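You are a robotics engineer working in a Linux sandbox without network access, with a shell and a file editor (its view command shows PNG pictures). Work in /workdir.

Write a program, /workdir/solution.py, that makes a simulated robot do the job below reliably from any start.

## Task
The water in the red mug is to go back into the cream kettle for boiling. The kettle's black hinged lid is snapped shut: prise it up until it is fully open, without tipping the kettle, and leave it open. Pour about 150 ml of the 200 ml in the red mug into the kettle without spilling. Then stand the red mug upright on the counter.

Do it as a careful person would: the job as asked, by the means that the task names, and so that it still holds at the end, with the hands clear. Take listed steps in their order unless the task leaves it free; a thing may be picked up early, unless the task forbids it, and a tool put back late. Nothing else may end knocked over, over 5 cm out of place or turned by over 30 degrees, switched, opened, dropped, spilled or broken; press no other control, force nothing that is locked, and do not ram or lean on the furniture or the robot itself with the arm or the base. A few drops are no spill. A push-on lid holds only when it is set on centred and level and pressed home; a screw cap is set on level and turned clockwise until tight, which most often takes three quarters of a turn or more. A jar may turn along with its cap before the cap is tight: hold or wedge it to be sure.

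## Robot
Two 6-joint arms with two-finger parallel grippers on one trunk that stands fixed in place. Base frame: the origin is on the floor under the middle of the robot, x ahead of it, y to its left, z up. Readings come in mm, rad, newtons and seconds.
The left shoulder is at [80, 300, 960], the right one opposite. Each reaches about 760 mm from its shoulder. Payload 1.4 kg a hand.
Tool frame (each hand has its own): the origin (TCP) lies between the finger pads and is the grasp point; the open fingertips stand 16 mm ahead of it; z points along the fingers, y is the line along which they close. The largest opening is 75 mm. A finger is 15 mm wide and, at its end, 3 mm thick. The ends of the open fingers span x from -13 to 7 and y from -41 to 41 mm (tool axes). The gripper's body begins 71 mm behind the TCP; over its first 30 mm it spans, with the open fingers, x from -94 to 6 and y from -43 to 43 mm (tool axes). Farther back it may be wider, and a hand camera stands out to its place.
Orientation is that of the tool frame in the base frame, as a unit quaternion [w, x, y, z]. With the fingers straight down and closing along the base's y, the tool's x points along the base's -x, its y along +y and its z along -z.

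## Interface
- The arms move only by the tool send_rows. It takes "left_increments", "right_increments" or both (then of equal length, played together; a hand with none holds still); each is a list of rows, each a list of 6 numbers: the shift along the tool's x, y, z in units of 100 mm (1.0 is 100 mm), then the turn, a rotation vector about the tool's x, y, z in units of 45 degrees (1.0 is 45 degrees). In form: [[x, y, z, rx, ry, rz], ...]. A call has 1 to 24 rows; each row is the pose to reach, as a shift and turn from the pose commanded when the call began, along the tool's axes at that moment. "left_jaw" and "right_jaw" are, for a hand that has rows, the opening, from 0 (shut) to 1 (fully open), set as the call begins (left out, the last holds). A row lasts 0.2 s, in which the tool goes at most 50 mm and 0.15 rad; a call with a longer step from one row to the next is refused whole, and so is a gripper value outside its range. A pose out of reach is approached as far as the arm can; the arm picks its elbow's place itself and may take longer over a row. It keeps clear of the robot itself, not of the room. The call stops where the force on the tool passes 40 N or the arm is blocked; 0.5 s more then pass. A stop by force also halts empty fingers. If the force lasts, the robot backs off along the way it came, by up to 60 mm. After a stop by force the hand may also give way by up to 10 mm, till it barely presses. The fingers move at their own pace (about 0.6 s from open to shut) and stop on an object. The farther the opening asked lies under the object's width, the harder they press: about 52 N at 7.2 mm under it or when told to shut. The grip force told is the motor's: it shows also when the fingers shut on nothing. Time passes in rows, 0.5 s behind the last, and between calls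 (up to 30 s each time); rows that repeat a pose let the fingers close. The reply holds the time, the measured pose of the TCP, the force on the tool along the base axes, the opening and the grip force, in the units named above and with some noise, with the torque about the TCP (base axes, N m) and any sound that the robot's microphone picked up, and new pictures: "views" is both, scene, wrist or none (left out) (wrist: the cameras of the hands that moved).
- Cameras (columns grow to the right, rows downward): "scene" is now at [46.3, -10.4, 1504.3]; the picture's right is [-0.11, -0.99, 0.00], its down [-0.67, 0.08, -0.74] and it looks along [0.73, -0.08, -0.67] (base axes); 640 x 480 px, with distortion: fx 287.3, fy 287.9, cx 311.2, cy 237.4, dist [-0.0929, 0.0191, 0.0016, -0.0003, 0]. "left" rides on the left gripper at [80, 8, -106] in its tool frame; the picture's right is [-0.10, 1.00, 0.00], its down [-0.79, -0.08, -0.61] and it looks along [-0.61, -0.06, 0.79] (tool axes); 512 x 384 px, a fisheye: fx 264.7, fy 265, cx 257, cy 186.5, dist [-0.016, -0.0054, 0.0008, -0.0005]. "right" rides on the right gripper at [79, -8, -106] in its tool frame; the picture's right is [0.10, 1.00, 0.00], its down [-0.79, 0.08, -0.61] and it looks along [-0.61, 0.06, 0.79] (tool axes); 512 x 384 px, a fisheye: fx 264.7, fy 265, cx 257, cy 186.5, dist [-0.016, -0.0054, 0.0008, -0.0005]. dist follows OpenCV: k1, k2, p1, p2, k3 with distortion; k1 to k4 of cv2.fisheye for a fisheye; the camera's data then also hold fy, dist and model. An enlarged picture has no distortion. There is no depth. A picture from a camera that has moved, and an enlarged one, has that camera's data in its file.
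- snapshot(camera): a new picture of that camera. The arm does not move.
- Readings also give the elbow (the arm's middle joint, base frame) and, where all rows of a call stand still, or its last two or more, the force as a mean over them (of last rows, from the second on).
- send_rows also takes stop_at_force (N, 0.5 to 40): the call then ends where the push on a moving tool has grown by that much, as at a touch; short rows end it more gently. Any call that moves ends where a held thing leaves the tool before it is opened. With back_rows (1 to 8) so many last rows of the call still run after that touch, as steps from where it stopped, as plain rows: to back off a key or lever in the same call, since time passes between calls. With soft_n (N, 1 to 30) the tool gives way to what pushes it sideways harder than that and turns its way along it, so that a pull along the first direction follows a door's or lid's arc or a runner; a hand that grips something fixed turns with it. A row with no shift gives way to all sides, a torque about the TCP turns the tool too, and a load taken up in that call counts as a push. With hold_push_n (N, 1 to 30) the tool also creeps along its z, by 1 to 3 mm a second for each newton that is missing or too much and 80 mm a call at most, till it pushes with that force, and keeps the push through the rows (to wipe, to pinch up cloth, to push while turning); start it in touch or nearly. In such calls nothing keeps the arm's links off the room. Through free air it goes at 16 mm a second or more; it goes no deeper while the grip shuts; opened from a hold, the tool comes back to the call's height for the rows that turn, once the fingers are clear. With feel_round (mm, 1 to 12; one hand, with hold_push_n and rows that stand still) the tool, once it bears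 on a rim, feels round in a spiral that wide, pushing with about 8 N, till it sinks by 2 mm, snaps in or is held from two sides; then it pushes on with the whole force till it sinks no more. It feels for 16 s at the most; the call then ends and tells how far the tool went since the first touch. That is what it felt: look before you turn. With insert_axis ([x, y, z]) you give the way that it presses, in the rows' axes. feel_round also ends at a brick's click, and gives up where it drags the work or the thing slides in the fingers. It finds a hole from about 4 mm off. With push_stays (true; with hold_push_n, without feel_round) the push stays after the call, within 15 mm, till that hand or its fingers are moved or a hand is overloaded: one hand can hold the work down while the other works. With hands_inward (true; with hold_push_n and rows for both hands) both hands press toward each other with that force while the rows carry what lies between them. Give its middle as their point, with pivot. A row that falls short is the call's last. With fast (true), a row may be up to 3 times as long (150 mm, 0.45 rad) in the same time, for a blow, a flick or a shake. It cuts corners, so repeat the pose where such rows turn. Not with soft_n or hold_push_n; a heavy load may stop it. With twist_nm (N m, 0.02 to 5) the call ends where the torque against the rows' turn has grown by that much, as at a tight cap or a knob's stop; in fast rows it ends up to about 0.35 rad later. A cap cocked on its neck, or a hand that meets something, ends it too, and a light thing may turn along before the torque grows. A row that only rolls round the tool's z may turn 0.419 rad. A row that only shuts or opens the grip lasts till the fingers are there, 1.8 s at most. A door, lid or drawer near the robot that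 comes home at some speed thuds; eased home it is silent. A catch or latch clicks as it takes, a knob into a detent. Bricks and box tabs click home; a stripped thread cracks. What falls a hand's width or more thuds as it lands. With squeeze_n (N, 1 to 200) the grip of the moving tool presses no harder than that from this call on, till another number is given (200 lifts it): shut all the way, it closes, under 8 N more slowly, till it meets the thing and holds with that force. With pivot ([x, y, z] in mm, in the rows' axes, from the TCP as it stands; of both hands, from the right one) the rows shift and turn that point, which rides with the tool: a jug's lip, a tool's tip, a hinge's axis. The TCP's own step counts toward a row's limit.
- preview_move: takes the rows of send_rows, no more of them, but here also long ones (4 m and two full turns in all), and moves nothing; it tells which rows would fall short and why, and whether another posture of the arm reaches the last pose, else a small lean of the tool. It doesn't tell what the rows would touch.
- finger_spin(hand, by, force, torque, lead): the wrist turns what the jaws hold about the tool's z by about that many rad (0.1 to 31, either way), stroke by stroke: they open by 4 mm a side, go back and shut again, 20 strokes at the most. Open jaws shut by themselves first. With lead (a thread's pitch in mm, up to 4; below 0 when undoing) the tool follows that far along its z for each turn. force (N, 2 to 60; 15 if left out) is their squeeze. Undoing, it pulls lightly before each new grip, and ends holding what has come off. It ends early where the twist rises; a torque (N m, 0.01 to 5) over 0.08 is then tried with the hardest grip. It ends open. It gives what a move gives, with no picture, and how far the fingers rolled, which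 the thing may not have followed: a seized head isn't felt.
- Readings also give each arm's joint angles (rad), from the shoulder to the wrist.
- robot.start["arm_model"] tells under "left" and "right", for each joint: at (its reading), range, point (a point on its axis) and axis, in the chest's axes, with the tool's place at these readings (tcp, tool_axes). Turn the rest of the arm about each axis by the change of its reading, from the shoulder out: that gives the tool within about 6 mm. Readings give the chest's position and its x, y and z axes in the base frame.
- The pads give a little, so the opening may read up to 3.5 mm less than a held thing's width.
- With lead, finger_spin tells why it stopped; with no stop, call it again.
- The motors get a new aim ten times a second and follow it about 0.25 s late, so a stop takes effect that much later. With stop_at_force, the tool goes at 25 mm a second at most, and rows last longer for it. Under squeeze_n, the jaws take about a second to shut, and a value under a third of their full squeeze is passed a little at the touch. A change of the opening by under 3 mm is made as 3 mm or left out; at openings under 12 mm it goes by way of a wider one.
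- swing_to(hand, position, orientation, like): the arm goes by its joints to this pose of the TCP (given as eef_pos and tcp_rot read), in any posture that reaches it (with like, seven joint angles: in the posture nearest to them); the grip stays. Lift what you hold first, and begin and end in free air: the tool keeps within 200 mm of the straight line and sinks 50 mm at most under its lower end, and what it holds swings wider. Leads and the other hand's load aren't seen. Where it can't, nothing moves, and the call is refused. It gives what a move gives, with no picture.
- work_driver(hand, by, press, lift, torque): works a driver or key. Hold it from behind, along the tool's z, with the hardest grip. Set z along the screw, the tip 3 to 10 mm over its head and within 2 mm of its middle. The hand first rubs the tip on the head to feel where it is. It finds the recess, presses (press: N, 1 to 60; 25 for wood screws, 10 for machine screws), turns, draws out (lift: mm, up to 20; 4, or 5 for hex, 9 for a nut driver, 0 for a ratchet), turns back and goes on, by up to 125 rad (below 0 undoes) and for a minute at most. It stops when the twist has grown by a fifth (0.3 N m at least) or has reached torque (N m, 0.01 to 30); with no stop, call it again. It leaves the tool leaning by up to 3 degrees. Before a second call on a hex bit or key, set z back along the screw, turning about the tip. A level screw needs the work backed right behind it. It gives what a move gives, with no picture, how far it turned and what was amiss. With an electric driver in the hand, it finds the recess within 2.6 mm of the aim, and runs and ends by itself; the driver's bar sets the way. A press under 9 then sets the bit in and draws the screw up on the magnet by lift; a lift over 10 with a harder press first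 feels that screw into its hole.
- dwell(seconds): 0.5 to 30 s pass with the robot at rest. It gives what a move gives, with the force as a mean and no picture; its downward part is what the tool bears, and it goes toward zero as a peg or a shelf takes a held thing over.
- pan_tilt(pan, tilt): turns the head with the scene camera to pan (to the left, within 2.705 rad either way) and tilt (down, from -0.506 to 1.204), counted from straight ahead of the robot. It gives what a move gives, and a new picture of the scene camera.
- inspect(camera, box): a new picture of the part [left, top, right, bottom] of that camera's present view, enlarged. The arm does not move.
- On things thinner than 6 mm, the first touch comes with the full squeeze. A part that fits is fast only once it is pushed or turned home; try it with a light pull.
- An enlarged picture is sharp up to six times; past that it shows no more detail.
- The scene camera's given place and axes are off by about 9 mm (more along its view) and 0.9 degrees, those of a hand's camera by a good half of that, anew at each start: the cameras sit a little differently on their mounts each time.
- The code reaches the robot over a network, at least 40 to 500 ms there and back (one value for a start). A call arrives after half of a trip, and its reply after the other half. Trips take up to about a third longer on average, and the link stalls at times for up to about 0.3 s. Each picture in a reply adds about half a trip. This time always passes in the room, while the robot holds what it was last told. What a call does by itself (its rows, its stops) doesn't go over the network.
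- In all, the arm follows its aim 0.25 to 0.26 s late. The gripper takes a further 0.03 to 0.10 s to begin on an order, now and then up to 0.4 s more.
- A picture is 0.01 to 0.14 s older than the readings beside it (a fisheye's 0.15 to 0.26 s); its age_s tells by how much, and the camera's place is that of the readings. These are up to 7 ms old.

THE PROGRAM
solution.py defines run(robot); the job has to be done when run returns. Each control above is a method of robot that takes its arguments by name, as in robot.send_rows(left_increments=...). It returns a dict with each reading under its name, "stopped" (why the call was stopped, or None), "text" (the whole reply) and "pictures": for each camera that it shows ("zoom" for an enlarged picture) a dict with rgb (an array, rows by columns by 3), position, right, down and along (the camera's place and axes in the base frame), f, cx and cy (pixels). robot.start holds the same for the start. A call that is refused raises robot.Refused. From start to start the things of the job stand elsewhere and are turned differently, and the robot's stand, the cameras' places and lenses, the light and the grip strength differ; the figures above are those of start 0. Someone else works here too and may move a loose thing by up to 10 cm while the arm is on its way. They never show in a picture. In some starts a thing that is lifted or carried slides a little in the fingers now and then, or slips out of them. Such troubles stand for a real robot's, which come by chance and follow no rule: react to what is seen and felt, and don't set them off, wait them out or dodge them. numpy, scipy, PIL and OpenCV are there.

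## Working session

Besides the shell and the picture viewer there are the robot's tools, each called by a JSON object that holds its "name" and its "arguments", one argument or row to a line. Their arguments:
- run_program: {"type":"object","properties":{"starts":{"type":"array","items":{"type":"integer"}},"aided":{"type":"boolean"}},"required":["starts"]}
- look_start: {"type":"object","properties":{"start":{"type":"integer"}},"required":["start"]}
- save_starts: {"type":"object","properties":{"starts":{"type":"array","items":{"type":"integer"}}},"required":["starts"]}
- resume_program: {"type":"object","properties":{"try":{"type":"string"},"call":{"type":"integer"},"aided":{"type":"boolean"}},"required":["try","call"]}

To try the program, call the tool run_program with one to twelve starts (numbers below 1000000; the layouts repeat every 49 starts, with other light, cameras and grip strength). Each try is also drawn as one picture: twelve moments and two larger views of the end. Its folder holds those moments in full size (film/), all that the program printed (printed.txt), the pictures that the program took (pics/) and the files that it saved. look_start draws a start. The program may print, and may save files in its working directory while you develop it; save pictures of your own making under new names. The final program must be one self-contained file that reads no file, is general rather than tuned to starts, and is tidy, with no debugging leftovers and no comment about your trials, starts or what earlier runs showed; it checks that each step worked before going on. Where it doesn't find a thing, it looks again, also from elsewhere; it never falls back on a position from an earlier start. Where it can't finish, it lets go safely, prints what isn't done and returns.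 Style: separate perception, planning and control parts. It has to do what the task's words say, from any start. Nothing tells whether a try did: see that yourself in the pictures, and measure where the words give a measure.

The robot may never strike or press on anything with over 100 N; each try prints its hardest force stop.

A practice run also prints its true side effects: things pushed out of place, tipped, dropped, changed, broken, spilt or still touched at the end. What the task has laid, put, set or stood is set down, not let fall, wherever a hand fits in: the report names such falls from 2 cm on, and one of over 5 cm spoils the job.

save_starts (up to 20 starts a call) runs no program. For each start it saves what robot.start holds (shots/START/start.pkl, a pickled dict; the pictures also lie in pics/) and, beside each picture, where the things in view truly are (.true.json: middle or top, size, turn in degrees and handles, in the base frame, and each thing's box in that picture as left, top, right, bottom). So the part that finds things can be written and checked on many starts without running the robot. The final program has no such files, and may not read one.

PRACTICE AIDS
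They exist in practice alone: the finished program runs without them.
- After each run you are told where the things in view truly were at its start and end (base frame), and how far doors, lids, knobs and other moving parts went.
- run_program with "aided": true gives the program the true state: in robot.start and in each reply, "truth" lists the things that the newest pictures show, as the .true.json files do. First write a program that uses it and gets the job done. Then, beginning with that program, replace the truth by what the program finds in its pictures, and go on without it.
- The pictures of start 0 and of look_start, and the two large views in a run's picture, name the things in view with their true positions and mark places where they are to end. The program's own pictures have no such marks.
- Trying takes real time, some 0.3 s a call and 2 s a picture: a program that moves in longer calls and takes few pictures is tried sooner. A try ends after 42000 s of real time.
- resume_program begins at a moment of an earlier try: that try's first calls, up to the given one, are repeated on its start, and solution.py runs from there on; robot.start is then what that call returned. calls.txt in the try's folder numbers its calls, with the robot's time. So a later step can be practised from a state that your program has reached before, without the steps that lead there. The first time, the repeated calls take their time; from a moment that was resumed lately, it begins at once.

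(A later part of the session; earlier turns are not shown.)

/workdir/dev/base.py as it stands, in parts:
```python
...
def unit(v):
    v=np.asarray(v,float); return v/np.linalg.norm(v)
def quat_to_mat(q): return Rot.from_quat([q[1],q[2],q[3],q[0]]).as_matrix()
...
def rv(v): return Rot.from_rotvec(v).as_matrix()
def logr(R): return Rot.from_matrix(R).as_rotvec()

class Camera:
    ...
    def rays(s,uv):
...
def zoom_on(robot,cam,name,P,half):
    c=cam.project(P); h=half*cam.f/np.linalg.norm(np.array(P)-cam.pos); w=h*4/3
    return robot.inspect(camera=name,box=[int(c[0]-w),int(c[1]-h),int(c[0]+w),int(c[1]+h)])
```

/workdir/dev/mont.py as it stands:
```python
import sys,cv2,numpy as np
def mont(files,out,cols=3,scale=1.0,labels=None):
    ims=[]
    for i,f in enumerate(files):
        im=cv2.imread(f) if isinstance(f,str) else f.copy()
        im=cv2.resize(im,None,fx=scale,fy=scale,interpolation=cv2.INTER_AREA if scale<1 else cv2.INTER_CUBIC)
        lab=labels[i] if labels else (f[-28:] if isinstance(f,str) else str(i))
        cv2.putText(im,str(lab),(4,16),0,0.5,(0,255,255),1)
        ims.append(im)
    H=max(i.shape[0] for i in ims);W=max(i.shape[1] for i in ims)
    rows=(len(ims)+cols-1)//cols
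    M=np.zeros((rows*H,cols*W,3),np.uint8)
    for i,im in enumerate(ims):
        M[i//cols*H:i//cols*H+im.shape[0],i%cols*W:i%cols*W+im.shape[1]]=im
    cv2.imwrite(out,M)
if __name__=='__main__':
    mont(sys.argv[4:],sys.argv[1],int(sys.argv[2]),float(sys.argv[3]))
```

View /workdir/out/m1.png

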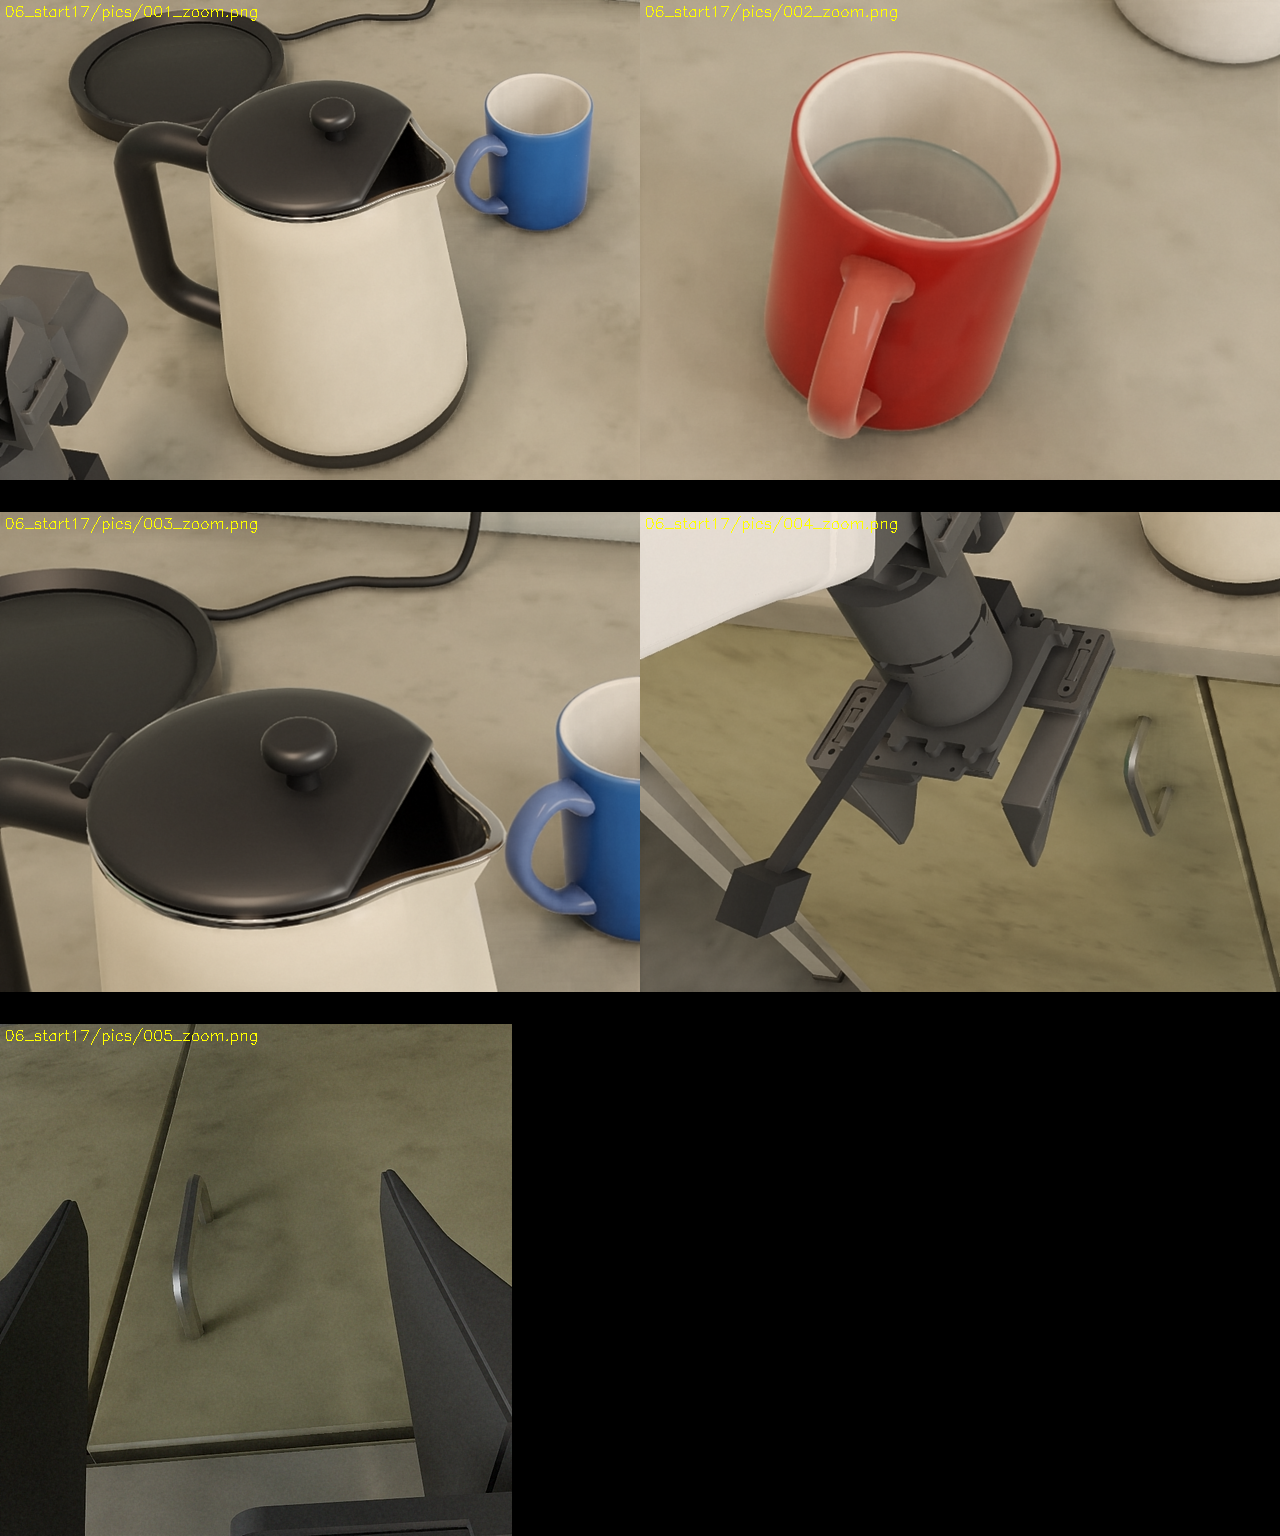

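```bash
cd /workdir; cat >> dev/base.py <<'E'

Z=np.array([0.,0.,1.])
SIDE={'left':1.0,'right':-1.0}
UPPER,FORE,FORE_SET,WRIST=264.0,245.0,60.0,74.0
TCP_FROM_WRIST=np.array([44.0,0.0,166.5])
# canonical joints: yaw, shoulder, elbow, wrist pitch, wrist side, roll
Q_LO=np.array([-2.5,-1.536,0.035,-1.536,-1.536,-2.059]); Q_HI=np.array([2.5,2.059,3.054,1.536,1.536,2.059])
def canon(hand,j):
    s=SIDE[hand]; return np.array([-s*j[0],j[1],j[3],j[4],s*(j[5]-np.pi/2),-s*j[6]])
def uncanon(hand,q):
    s=SIDE[hand]; return [float(v) for v in (-s*q[0],q[1],0.0,q[2],q[3],s*q[4]+np.pi/2,-s*q[5])]
def fk(hand,q):
    e=np.array([np.cos(q[0]),np.sin(q[0]),0]); n=np.cross(Z,e)
    S=np.array([60.,300*SIDE[hand],960.])+20*e
    al=lambda a: np.sin(a)*e+np.cos(a)*Z
    E=S+UPPER*al(q[1]); a=q[1]+q[2]
    J=E+FORE*al(a)+FORE_SET*al(a-np.pi/2)
    a+=q[3]; d=al(a); W=J+WRIST*d
    x=al(a+np.pi/2)
    z=np.cos(q[4])*d+np.sin(q[4])*n; y=np.cross(z,x)
    R=np.stack([np.cos(q[5])*x+np.sin(q[5])*y,np.cos(q[5])*y-np.sin(q[5])*x,z],1)
    return W+R@TCP_FROM_WRIST,R,(S,E,J,W)
def ik(hand,p,R):
    """p (...,3), R (...,3,3) -> q (...,6), reach margin, points"""
    p=np.asarray(p,float); W=p-R@TCP_FROM_WRIST
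    B=np.array([60.,300*SIDE[hand],960.]); v=W-B
    yaw=np.arctan2(v[...,1],v[...,0]); c,s=np.cos(yaw),np.sin(yaw); o=np.zeros_like(c)
    e=np.stack([c,s,o],-1); n=np.stack([-s,c,o],-1); z=R[...,2]
    side=np.arcsin(np.clip((z*n).sum(-1),-1,1))
    a=np.arctan2((z*e).sum(-1),z[...,2]); a=np.where(a<-np.pi/2,a+2*np.pi,a)
    r=np.hypot(v[...,0],v[...,1])-20-WRIST*np.sin(a); h=v[...,2]-WRIST*np.cos(a)
    L=np.hypot(FORE,FORE_SET); D=np.hypot(r,h)
    b=np.arccos(np.clip((D*D-UPPER**2-L*L)/(2*UPPER*L),-1,1))
    q1=np.arctan2(r,h)-np.arctan2(L*np.sin(b),UPPER+L*np.cos(b)); q2=b+np.arctan2(FORE_SET,FORE)
    x=np.cos(a)[...,None]*e-np.sin(a)[...,None]*Z; y=np.cross(z,x)
    roll=np.arctan2((R[...,0]*y).sum(-1),(R[...,0]*x).sum(-1))
    q=np.stack([yaw,q1,q2,a-q1-q2,side,roll],-1)
    S=B+20*e; E=S+UPPER*(np.sin(q1)[...,None]*e+np.cos(q1)[...,None]*Z); J=S+r[...,None]*e+h[...,None]*Z
    return q,UPPER+L-D,(S,E,J,W)
E
cat > dev/t1.py <<'E'
from base import *
np.set_printoptions(precision=3,suppress=True)
for s in (0,2,5,7,12):
    d=pickle.load(open(f'/workdir/shots/{s}/start.pkl','rb'))
    for h in SIDE:
        m=d['arm_model'][h]; q=canon(h,m['at']); p,R,_=fk(h,q)
        Rt=np.array(m['tool_axes']).T
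        print(h,p-np.array(m['tcp'])-[0,0,960],logr(R.T@Rt),ik(h,p,R)[0]-q)
E
cd dev; python3 t1.py
```

```text
left [-0.023  0.005 -0.161] [ 0. -0.  0.] [-0.  0. -0.  0.  0. -0.]
right [-0.004 -0.056 -0.212] [-0. -0.  0.] [-0. -0.  0.  0.  0. -0.]
left [-0.049  0.028 -0.216] [ 0. -0. -0.] [ 0.  0.  0. -0.  0.  0.]
right [ 0.047 -0.005 -0.231] [-0.  0. -0.] [0. 0. 0. 0. 0. 0.]
left [ 0.019 -0.029 -0.211] [-0. -0.  0.] [ 0.  0. -0.  0.  0.  0.]
right [-0.02   0.055 -0.148] [0. 0. 0.] [ 0. -0.  0. -0.  0.  0.]
left [-0.047 -0.007 -0.198] [ 0. -0.  0.] [ 0.  0.  0. -0.  0.  0.]
right [ 0.056  0.012 -0.193] [-0.  0.  0.] [-0.  0.  0. -0.  0. -0.]
left [ 0.008  0.027 -0.234] [-0. -0. -0.] [-0.  0. -0. -0. -0. -0.]
right [-0.062 -0.037 -0.157] [-0. -0. -0.] [-0. -0.  0. -0. -0. -0.]
```

```bash
cd /workdir; sed -i 's/166.5\])/166.3])/' dev/base.py; cat > dev/mot0.py <<'E'

class Bot:
    def __init__(s,robot):
        s.r=robot; s.rep=robot.start
        s.cmd={h:s.pose(h) for h in SIDE}
    def pose(s,h): return np.array(s.rep[h+'_eef_pos']),quat_to_mat(s.rep[h+'_tcp_rot'])
    def q(s,h): return canon(h,s.rep[h+'_joint angles'])
    def truth(s,n): return [t for t in s.rep['truth'] if t['name']==n][0]
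    def follow(s,h,poses,jaw=None,**kw):
        for i in range(0,len(poses),24):
            part=poses[i:i+24]; p0,R0=s.cmd[h]
            rows=[[float(v) for v in np.r_[R0.T@(p-p0)/100,logr(R0.T@R)/(np.pi/4)]] for p,R in part]
            a={h+'_increments':rows}
            if jaw is not None: a[h+'_jaw']=jaw
            s.rep=s.r.send_rows(**a,**kw); s.cmd[h]=part[-1]
            if s.rep['stopped']:
                print('STOPPED',s.rep['stopped']); s.cmd[h]=s.pose(h); return False
        return True
    def line(s,h,p,R=None,step=40,turn=0.13,**kw):
        p0,R0=s.cmd[h]; R=R0 if R is None else R; w=logr(R0.T@R); p=np.array(p,float)
        n=int(max(np.linalg.norm(p-p0)/step,np.linalg.norm(w)/turn))+1
        return s.follow(h,[(p0+(p-p0)*t,R0@rv(w*t)) for t in np.arange(1,n+1)/n],**kw)
    def joints(s,h,p,R,**kw):
        q0=ik(h,*s.cmd[h])[0]; q1,m,_=ik(h,p,R)
        if m<0 or (q1<Q_LO).any() or (q1>Q_HI).any(): print('LIMIT',q1,m)
        n=2
        while True:
            P=[fk(h,q0+(q1-q0)*t)[:2] for t in np.linspace(0,1,n+1)]
            if all(np.linalg.norm(a[0]-b[0])<45 and np.linalg.norm(logr(a[1].T@b[1]))<0.14 for a,b in zip(P,P[1:])): break
            n+=1
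        return s.follow(h,P[1:],**kw)
    def err(s,h,tag=''):
        p,R=s.pose(h); pc,Rc=s.cmd[h]
        print(tag,h,'t',s.rep['clock'],'p',p,'p-cmd',np.round(p-pc,1),'rot',np.round(np.degrees(logr(R@Rc.T)),1),'dq',np.round(np.degrees(s.q(h)-ik(h,pc,Rc)[0]),2),'F',s.rep[h+'_force'],'w',s.rep[h+'_width'])
def frame(z,y):
    z=unit(z); y=unit(np.array(y,float)-z*np.dot(y,z)); return np.stack([np.cross(y,z),y,z],1)
np.set_printoptions(precision=3,suppress=True,linewidth=200)
E
cat dev/base.py dev/mot0.py > solution.py; cat >> solution.py <<'E'
def run(robot):
    b=Bot(robot); h='right'
    b.line(h,b.cmd[h][0]+[-30,0,120]); b.err(h)
    b.rep=robot.pan_tilt(pan=0.0,tilt=0.9); cam=Camera(b.rep['pictures']['scene'])
    log=[]
    P=np.array([330,30,1170.]); v=unit(cam.pos-P)
    z=unit(np.cross(v,np.cross([0.2,1,0],v)))
    for y in (v,np.cross(z,v),-np.cross(z,v),-v):
        R=frame(z,y); print(ik(h,P,R)[:2])
    for y,jaw in ((-v,0),(v,0),(np.cross(z,v),0),(np.cross(z,v),1),(-np.cross(z,v),1)):
        R=frame(z,y); q,m,_=ik(h,P,R)
        if (q<Q_LO).any() or (q>Q_HI).any(): continue
        b.joints(h,P,R,jaw=jaw); b.err(h,'a')
        b.rep=robot.dwell(seconds=1); b.err(h,'b')
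        r=zoom_on(robot,cam,'scene',P-80*z,130); log.append((b.pose(h),r['pictures']['zoom']))
        r=zoom_on(robot,cam,'scene',P-25*z,55); log.append((b.pose(h),r['pictures']['zoom']))
    for d in ([2,0,0],[2,0,0],[2,0,0],[-2,0,0],[-2,0,0],[-2,0,0],[0,0,2],[0,0,2],[0,0,2],[0,0,2],[0,0,-2],[0,0,-2],[0,0,-2],[0,0,-2],[0,2,0],[0,2,0],[0,2,0],[0,-2,0],[0,-2,0],[0,-2,0]):
        b.line(h,b.cmd[h][0]+d); b.err(h,str(d))
    pickle.dump(log,open('log.pkl','wb'))
E
```

```text
(no output)
```

{"name": "run_program", "arguments": {
  "starts": [7]
}}

```text
start 7: the program ran to its end; ended at 36 s after 30 calls; force stops 0; side effects: none; picture: runs/007_start7/film.png
truly, at the start (base frame, mm): kettle lid middle [551.0, 188.0, 1099.0], turned to -0.0 degrees (shut 0.0, open 82.0); mug middle [683.0, -161.0, 947.0], turned -63.0 degrees; kettle middle [579.0, 187.0, 998.0], turned -2.0 degrees; tea counter top [660.0, -50.0, 900.0], turned -90.0 degrees; sponge middle [600.0, 480.0, 916.0]; kettle switch middle [600.0, 90.0, 922.0], turned to -0.0 degrees (shut 0.0, open 14.0); left tea cupboard door middle [495.0, 345.0, 477.0], turned to 0.0 degrees (shut 0.0, open 100.0); parts carton middle [648.0, -394.0, 533.0], turned -93.0 degrees; mug middle [850.0, -273.0, 947.0], turned 38.0 degrees
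truly, at the end (base frame, mm): kettle lid middle [551.0, 188.0, 1099.0], turned to -0.0 degrees (shut 0.0, open 82.0); mug middle [683.0, -161.0, 947.0], turned -63.0 degrees; kettle middle [579.0, 187.0, 998.0], turned -2.0 degrees; tea counter top [660.0, -50.0, 900.0], turned -90.0 degrees; sponge middle [600.0, 480.0, 916.0]; kettle switch middle [600.0, 90.0, 922.0], turned to -0.0 degrees (shut 0.0, open 14.0); left tea cupboard door middle [495.0, 345.0, 477.0], turned to 0.0 degrees (shut 0.0, open 100.0)
truly, parts that move: kettle lid turns from 0 (shut) to 82 (open) degrees: -0 at the start, -0 to -0 on the way, -0 at the end; kettle switch turns from 0 (shut) to 14 (open) degrees: -0 at the start, -0 to -0 on the way, -0 at the end; left tea cupboard door turns from 0 (shut) to 100 (open) degrees: 0 at the start, 0 to 0 on the way, 0 at the end
1.4  0.7 -2.5] rot [-0.3  0.2  0.3] dq [-0.18  0.6  -0.14 -0.08  0.45  0.13] F [0.9, 0.7, -0.7] w 74.6
[-2, 0, 0] right t 21.8 p [ 332.1   30.8 1168.9] p-cmd [ 2.1  0.8 -1.1] rot [-0.1  0.2  0.4] dq [-0.19  0.65 -0.31 -0.26  0.56  0.22] F [1.9, -1.3, 0.0] w 74.6
[0, 0, 2] right t 22.8 p [ 331.5   30.7 1168.1] p-cmd [ 1.5  0.7 -3.9] rot [-0.2  0.3  0.4] dq [-0.19  0.7  -0.04 -0.35  0.56  0.22] F [1.4, -0.5, -1.1] w 74.6
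[0, 0, 2] right t 23.8 p [ 331.    31.  1167.6] p-cmd [ 1.   1.  -6.4] rot [-0.6  0.7  0.4] dq [-0.13  0.69  0.34 -0.32  0.56  0.22] F [1.6, -0.9, -2.3] w 74.6
[0, 0, 2] right t 24.8 p [ 331.3   31.1 1168.6] p-cmd [ 1.3  1.1 -7.4] rot [-0.6  0.8  0.4] dq [-0.13  0.79  0.33 -0.29  0.56  0.22] F [2.1, -1.6, -2.6] w 74.6
[0, 0, 2] right t 25.8 p [ 331.7   31.6 1170.5] p-cmd [ 1.7  1.6 -7.5] rot [-0.6  0.8  0.4] dq [-0.13  0.88  0.32 -0.32  0.56  0.22] F [0.3, -1.1, -2.4] w 74.6
[0, 0, -2] right t 26.8 p [ 331.    31.1 1171.9] p-cmd [ 1.   1.1 -4.1] rot [-0.5  0.6  0.5] dq [-0.13  0.56 -0.07  0.17  0.56  0.22] F [0.8, -0.8, -0.3] w 74.6
[0, 0, -2] right t 27.8 p [ 330.9   31.1 1171.9] p-cmd [ 0.9  1.1 -2.1] rot [-0.4  0.6  0.4] dq [-0.13  0.46 -0.46  0.6   0.56  0.22] F [2.0, -0.3, 0.1] w 74.6
[0, 0, -2] right t 28.8 p [ 330.6   30.8 1171.2] p-cmd [ 0.6  0.8 -0.8] rot [-0.3  0.5  0.3] dq [-0.13  0.35 -0.56  0.74  0.56  0.22] F [0.3, -0.6, 1.5] w 74.6
[0, 0, -2] right t 29.8 p [ 330.9   30.3 1170.3] p-cmd [0.9 0.3 0.3] rot [-0.2  0.4  0.4] dq [-0.19  0.25 -0.54  0.55  0.56  0.22] F [1.6, 1.3, 2.4] w 74.6
[0, 2, 0] right t 30.8 p [ 330.1   31.3 1170.3] p-cmd [ 0.1 -0.7  0.3] rot [-0.1  0.3  0.3] dq [-0.35 -0.01 -0.31  0.48  0.6   0.23] F [0.0, -0.5, 1.5] w 74.6
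[0, 2, 0] right t 31.8 p [ 329.1   32.5 1170.3] p-cmd [-0.9 -1.5  0.3] rot [-0.2  0.3  0.4] dq [-0.39 -0.27 -0.08  0.42  0.69  0.29] F [-0.9, -1.5, 0.6] w 74.6
[0, 2, 0] right t 32.8 p [ 329.2   34.8 1168.7] p-cmd [-0.8 -1.2 -1.3] rot [-0.2  0.4  0.4] dq [-0.31 -0.19  0.15  0.37  0.6   0.29] F [-2.6, -2.9, -1.1] w 74.6
[0, -2, 0] right t 33.8 p [ 329.6   34.  1169.1] p-cmd [-0.4  0.  -0.9] rot [-0.2  0.4  0.4] dq [-0.05  0.07 -0.08  0.42  0.4   0.17] F [-1.5, -0.2, -0.2] w 74.6
[0, -2, 0] right t 34.8 p [ 330.3   33.2 1169. ] p-cmd [ 0.3  1.2 -1. ] rot [-0.3  0.4  0.1] dq [ 0.05  0.33 -0.31  0.48  0.08  0.05] F [0.5, 0.6, 0.0] w 74.6
[0, -2, 0] right t 36.0 p [ 330.9   32.5 1169.2] p-cmd [ 0.9  2.5 -0.8] rot [-0.2  0.2  0.2] dq [ 0.21  0.59 -0.54  0.43 -0.07 -0.07] F [0.7, 1.8, 1.8] w 74.6
```

```bash
cd /workdir; R=$(ls -d runs/* | tail -1); head -22 $R/printed.txt; python3 dev/mont.py out/m1.png 2 1 $R/pics/*zoom*.png
```

```text
 right t 1.5 p [ 367.7 -301.4 1000.4] p-cmd [-0.5  0.  -4.2] rot [-0.1  0.9 -0.1] dq [ 0.    0.68  0.26 -0.01 -0.07  0.12] F [-2.7, 0.0, -3.2] w 75.0
(array([ 0.5  , -0.003,  2.096, -0.799,  0.99 ,  1.074]), np.float64(206.6031255995008))
(array([ 0.529,  0.102,  2.247, -1.045,  0.962,  2.631]), np.float64(238.68767607938793))
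(array([ 0.616, -0.212,  2.255, -0.71 ,  0.877, -0.547]), np.float64(240.46121522688185))
(array([ 0.649, -0.102,  2.424, -0.98 ,  0.845, -2.129]), np.float64(278.1990646964456))
a right t 7.1 p [ 335.9   30.2 1167.2] p-cmd [ 5.9  0.2 -2.8] rot [-0.5  0.4 -0.8] dq [-0.33  0.57 -0.57  1.11 -0.39 -0.73] F [4.4, 1.1, -2.0] w 0.0
b right t 8.9 p [ 335.8   30.2 1167.3] p-cmd [ 5.8  0.2 -2.7] rot [-0.5  0.4 -0.8] dq [-0.22  0.57 -0.57  1.11 -0.39 -0.61] F [3.0, 1.5, -0.4] w 0.0
a right t 13.0 p [ 332.8   30.7 1168.3] p-cmd [ 2.8  0.7 -1.7] rot [-0.2  0.1  0.3] dq [-0.3   0.76 -0.43 -0.26  0.56  0.22] F [3.0, 0.5, -1.5] w 74.6
b right t 14.8 p [ 332.7   30.8 1168.3] p-cmd [ 2.7  0.8 -1.7] rot [-0.2  0.2  0.3] dq [-0.3   0.76 -0.43 -0.26  0.56  0.22] F [2.3, 0.8, -0.8] w 74.6
[2, 0, 0] right t 16.7 p [ 332.9   30.7 1168.1] p-cmd [ 0.9  0.7 -1.9] rot [-0.2  0.2  0.3] dq [-0.07  0.37 -0.14 -0.2   0.34  0.13] F [-1.3, -0.5, -1.5] w 74.6
[2, 0, 0] right t 17.7 p [ 333.5   29.8 1168.2] p-cmd [-0.5 -0.2 -1.8] rot [-0.2  0.3  0.1] dq [-0.07 -0.02  0.14 -0.03  0.23  0.05] F [-1.2, -1.7, -0.5] w 74.6
[2, 0, 0] right t 18.7 p [ 334.6   30.  1167.1] p-cmd [-1.4  0.  -2.9] rot [-0.2  0.4  0.1] dq [ 0.1  -0.18  0.43  0.14  0.06 -0.04] F [-4.2, -0.8, -1.4] w 74.6
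[-2, 0, 0] right t 19.8 p [ 333.9   30.4 1167.3] p-cmd [-0.1  0.4 -2.7] rot [-0.3  0.4  0.1] dq [ 0.05  0.21  0.14 -0.03  0.23  0.05] F [-1.4, -1.1, -0.6] w 74.6
[-2, 0, 0] right t 20.8 p [ 333.4   30.7 1167.5] p-cmd [ 1.4  0.7 -2.5] rot [-0.3  0.2  0.3] dq [-0.18  0.6  -0.14 -0.08  0.45  0.13] F [0.9, 0.7, -0.7] w 74.6
[-2, 0, 0] right t 21.8 p [ 332.1   30.8 1168.9] p-cmd [ 2.1  0.8 -1.1] rot [-0.1  0.2  0.4] dq [-0.19  0.65 -0.31 -0.26  0.56  0.22] F [1.9, -1.3, 0.0] w 74.6
[0, 0, 2] right t 22.8 p [ 331.5   30.7 1168.1] p-cmd [ 1.5  0.7 -3.9] rot [-0.2  0.3  0.4] dq [-0.19  0.7  -0.04 -0.35  0.56  0.22] F [1.4, -0.5, -1.1] w 74.6
[0, 0, 2] right t 23.8 p [ 331.    31.  1167.6] p-cmd [ 1.   1.  -6.4] rot [-0.6  0.7  0.4] dq [-0.13  0.69  0.34 -0.32  0.56  0.22] F [1.6, -0.9, -2.3] w 74.6
[0, 0, 2] right t 24.8 p [ 331.3   31.1 1168.6] p-cmd [ 1.3  1.1 -7.4] rot [-0.6  0.8  0.4] dq [-0.13  0.79  0.33 -0.29  0.56  0.22] F [2.1, -1.6, -2.6] w 74.6
[0, 0, 2] right t 25.8 p [ 331.7   31.6 1170.5] p-cmd [ 1.7  1.6 -7.5] rot [-0.6  0.8  0.4] dq [-0.13  0.88  0.32 -0.32  0.56  0.22] F [0.3, -1.1, -2.4] w 74.6
[0, 0, -2] right t 26.8 p [ 331.    31.1 1171.9] p-cmd [ 1.   1.1 -4.1] rot [-0.5  0.6  0.5] dq [-0.13  0.56 -0.07  0.17  0.56  0.22] F [0.8, -0.8, -0.3] w 74.6
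[0, 0, -2] right t 27.8 p [ 330.9   31.1 1171.9] p-cmd [ 0.9  1.1 -2.1] rot [-0.4  0.6  0.4] dq [-0.13  0.46 -0.46  0.6   0.56  0.22] F [2.0, -0.3, 0.1] w 74.6
[0, 0, -2] right t 28.8 p [ 330.6   30.8 1171.2] p-cmd [ 0.6  0.8 -0.8] rot [-0.3  0.5  0.3] dq [-0.13  0.35 -0.56  0.74  0.56  0.22] F [0.3, -0.6, 1.5] w 74.6
```

View /workdir/out/m1.png

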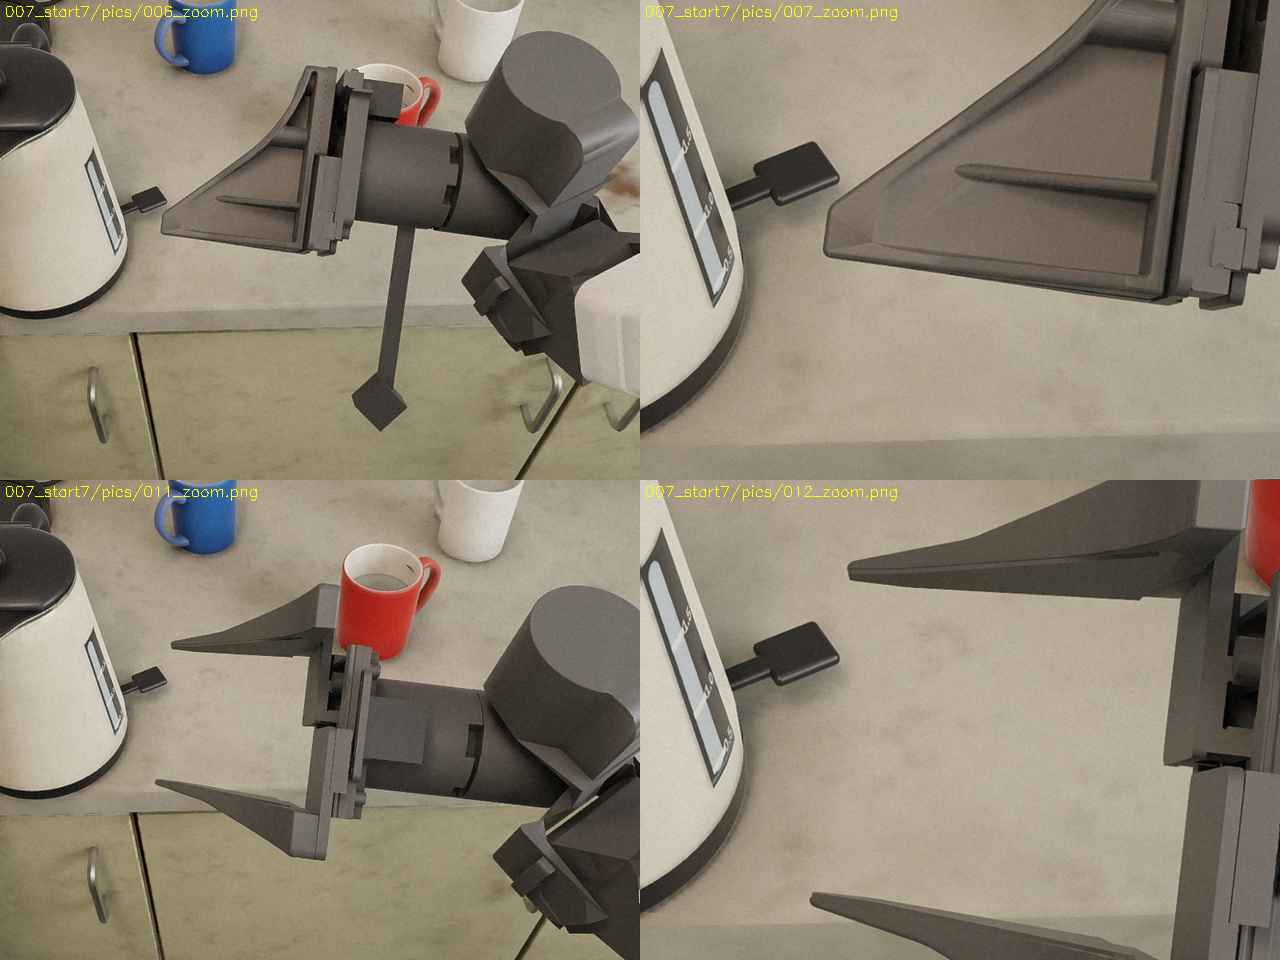

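```bash
cd /workdir/dev; cat > t2.py <<'E'
from base import *
np.set_printoptions(precision=1,suppress=True)
log=pickle.load(open('../runs/007_start7/log.pkl','rb'))
def onplane(i,pts,axis,val):
    (p,R),pic=log[i]; c=Camera(pic)
    o=R.T@(c.pos-p); d=c.rays(np.array(pts,float))@R
    return o+d*((val-o[axis])/d[:,axis])[:,None]
print(np.array(log[0][0][1]).T@(log[0][1]['position']-log[0][0][0]))
print(onplane(0,[(162,233),(165,212),(225,170),(275,125),(310,67),(332,68),(303,252),(335,252),(362,72),(402,86),(400,120),(360,218),(440,228),(455,128),(380,430),(353,400),(406,405),(380,375),(405,228),(530,32),(465,110),(640,130),(462,272),(530,350),(600,385)],1,0))
print(onplane(1,[(186,257),(190,207),(290,135),(400,57),(530,302)],1,-3))
print(onplane(3,[(208,93),(210,102),(330,115),(537,117),(330,60),(470,0),(172,415),(290,425)],0,-5))
print(onplane(2,[(172,165),(157,302),(335,105),(325,378),(305,355),(375,168),(362,338),(380,200),(365,310),(480,215),(470,315)],0,-44))
E
python3 t2.py
```

```text
[  4.1 440.4  -7.4]
[[   9.6    0.     5.1]
 [  -2.1    0.     5.2]
 [ -30.1    0.   -24.2]
 [ -59.     0.   -47.9]
 [ -93.4    0.   -62.2]
 [ -94.9    0.   -74.4]
 [   8.3    0.   -74.4]
 [   5.6    0.   -92.4]
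 [ -95.4    0.   -91.4]
 [ -91.5    0.  -114.9]
 [ -72.8    0.  -116.8]
 [ -15.4    0.  -103.3]
 [ -16.8    0.  -149.4]
 [ -73.4    0.  -148.5]
 [ 102.3    0.  -134.3]
 [  87.3    0.  -116.1]
 [  85.9    0.  -146.9]
 [  70.9    0.  -129.1]
 [ -13.8    0.  -129.6]
 [-132.6    0.  -181.7]
 [ -84.1    0.  -152.4]
 [ -89.1    0.  -254.4]
 [   5.9    0.  -166.2]
 [  44.3    0.  -213.2]
 [  58.5    0.  -257.9]]
[[ 10.4  -3.    5.3]
 [ -1.2  -3.    6.1]
 [-21.2  -3.  -14.4]
 [-43.   -3.  -37. ]
 [  8.8  -3.  -76. ]]
[[ -5.  -28.9   4.8]
 [ -5.  -26.9   4.1]
 [ -5.  -28.  -23.2]
 [ -5.  -34.4 -70.3]
 [ -5.  -40.2 -21.5]
 [ -5.  -58.3 -51.2]
 [ -5.   44.6   3. ]
 [ -5.   43.3 -24. ]]
[[ -44.   -26.6    3.8]
 [ -44.    41.7    2. ]
 [ -44.   -67.9  -72.4]
 [ -44.    68.8  -87.8]
 [ -44.    58.5  -75.8]
 [ -44.   -40.   -97.2]
 [ -44.    46.  -103.6]
 [ -44.   -24.5 -102.2]
 [ -44.    31.7 -103. ]
 [ -44.   -24.4 -154.6]
 [ -44.    26.9 -157.7]]
```

```bash
cd /workdir; cat dev/base.py dev/mot0.py > solution.py; cat >> solution.py <<'E'
def run(robot):
    b=Bot(robot)
    T=robot.start['truth']
    for h in SIDE:
        p,R=b.cmd[h]
        if p[2]<950: b.line(h,[min(p[0]-30,300),p[1],p[2]+20])
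        P,R,_=fk(h,np.array([SIDE[h]*0.9,-0.1,1.75,1.3,0,0]))
        b.joints(h,P,R)
    b.rep=robot.pan_tilt(pan=0.0,tilt=0.85); cam=Camera(b.rep['pictures']['scene'])
    log={'truth':T,'scene':b.rep['pictures']['scene'],'truth2':b.rep['truth']}
    rng=np.random.default_rng(int(robot.start['left_eef_pos'][0]*10))
    k=b.truth('kettle lid'); m=b.truth('mug')
    log['kettle']=zoom_on(robot,cam,'scene',np.array(k['centre'])-[0,0,90]+rng.normal(0,6,3),160)['pictures']['zoom']
    log['lid']=zoom_on(robot,cam,'scene',np.array(k['centre'])+rng.normal(0,4,3),85)['pictures']['zoom']
    log['mug']=zoom_on(robot,cam,'scene',np.array(m['centre'])+rng.normal(0,4,3),90)['pictures']['zoom']
    for h in SIDE:
        log[h]=robot.inspect(camera=h,box=[130,110,390,305])['pictures']['zoom']; log[h+'_pose']=b.pose(h)
    pickle.dump(log,open('log.pkl','wb'))
E
```

```text
(no output)
```

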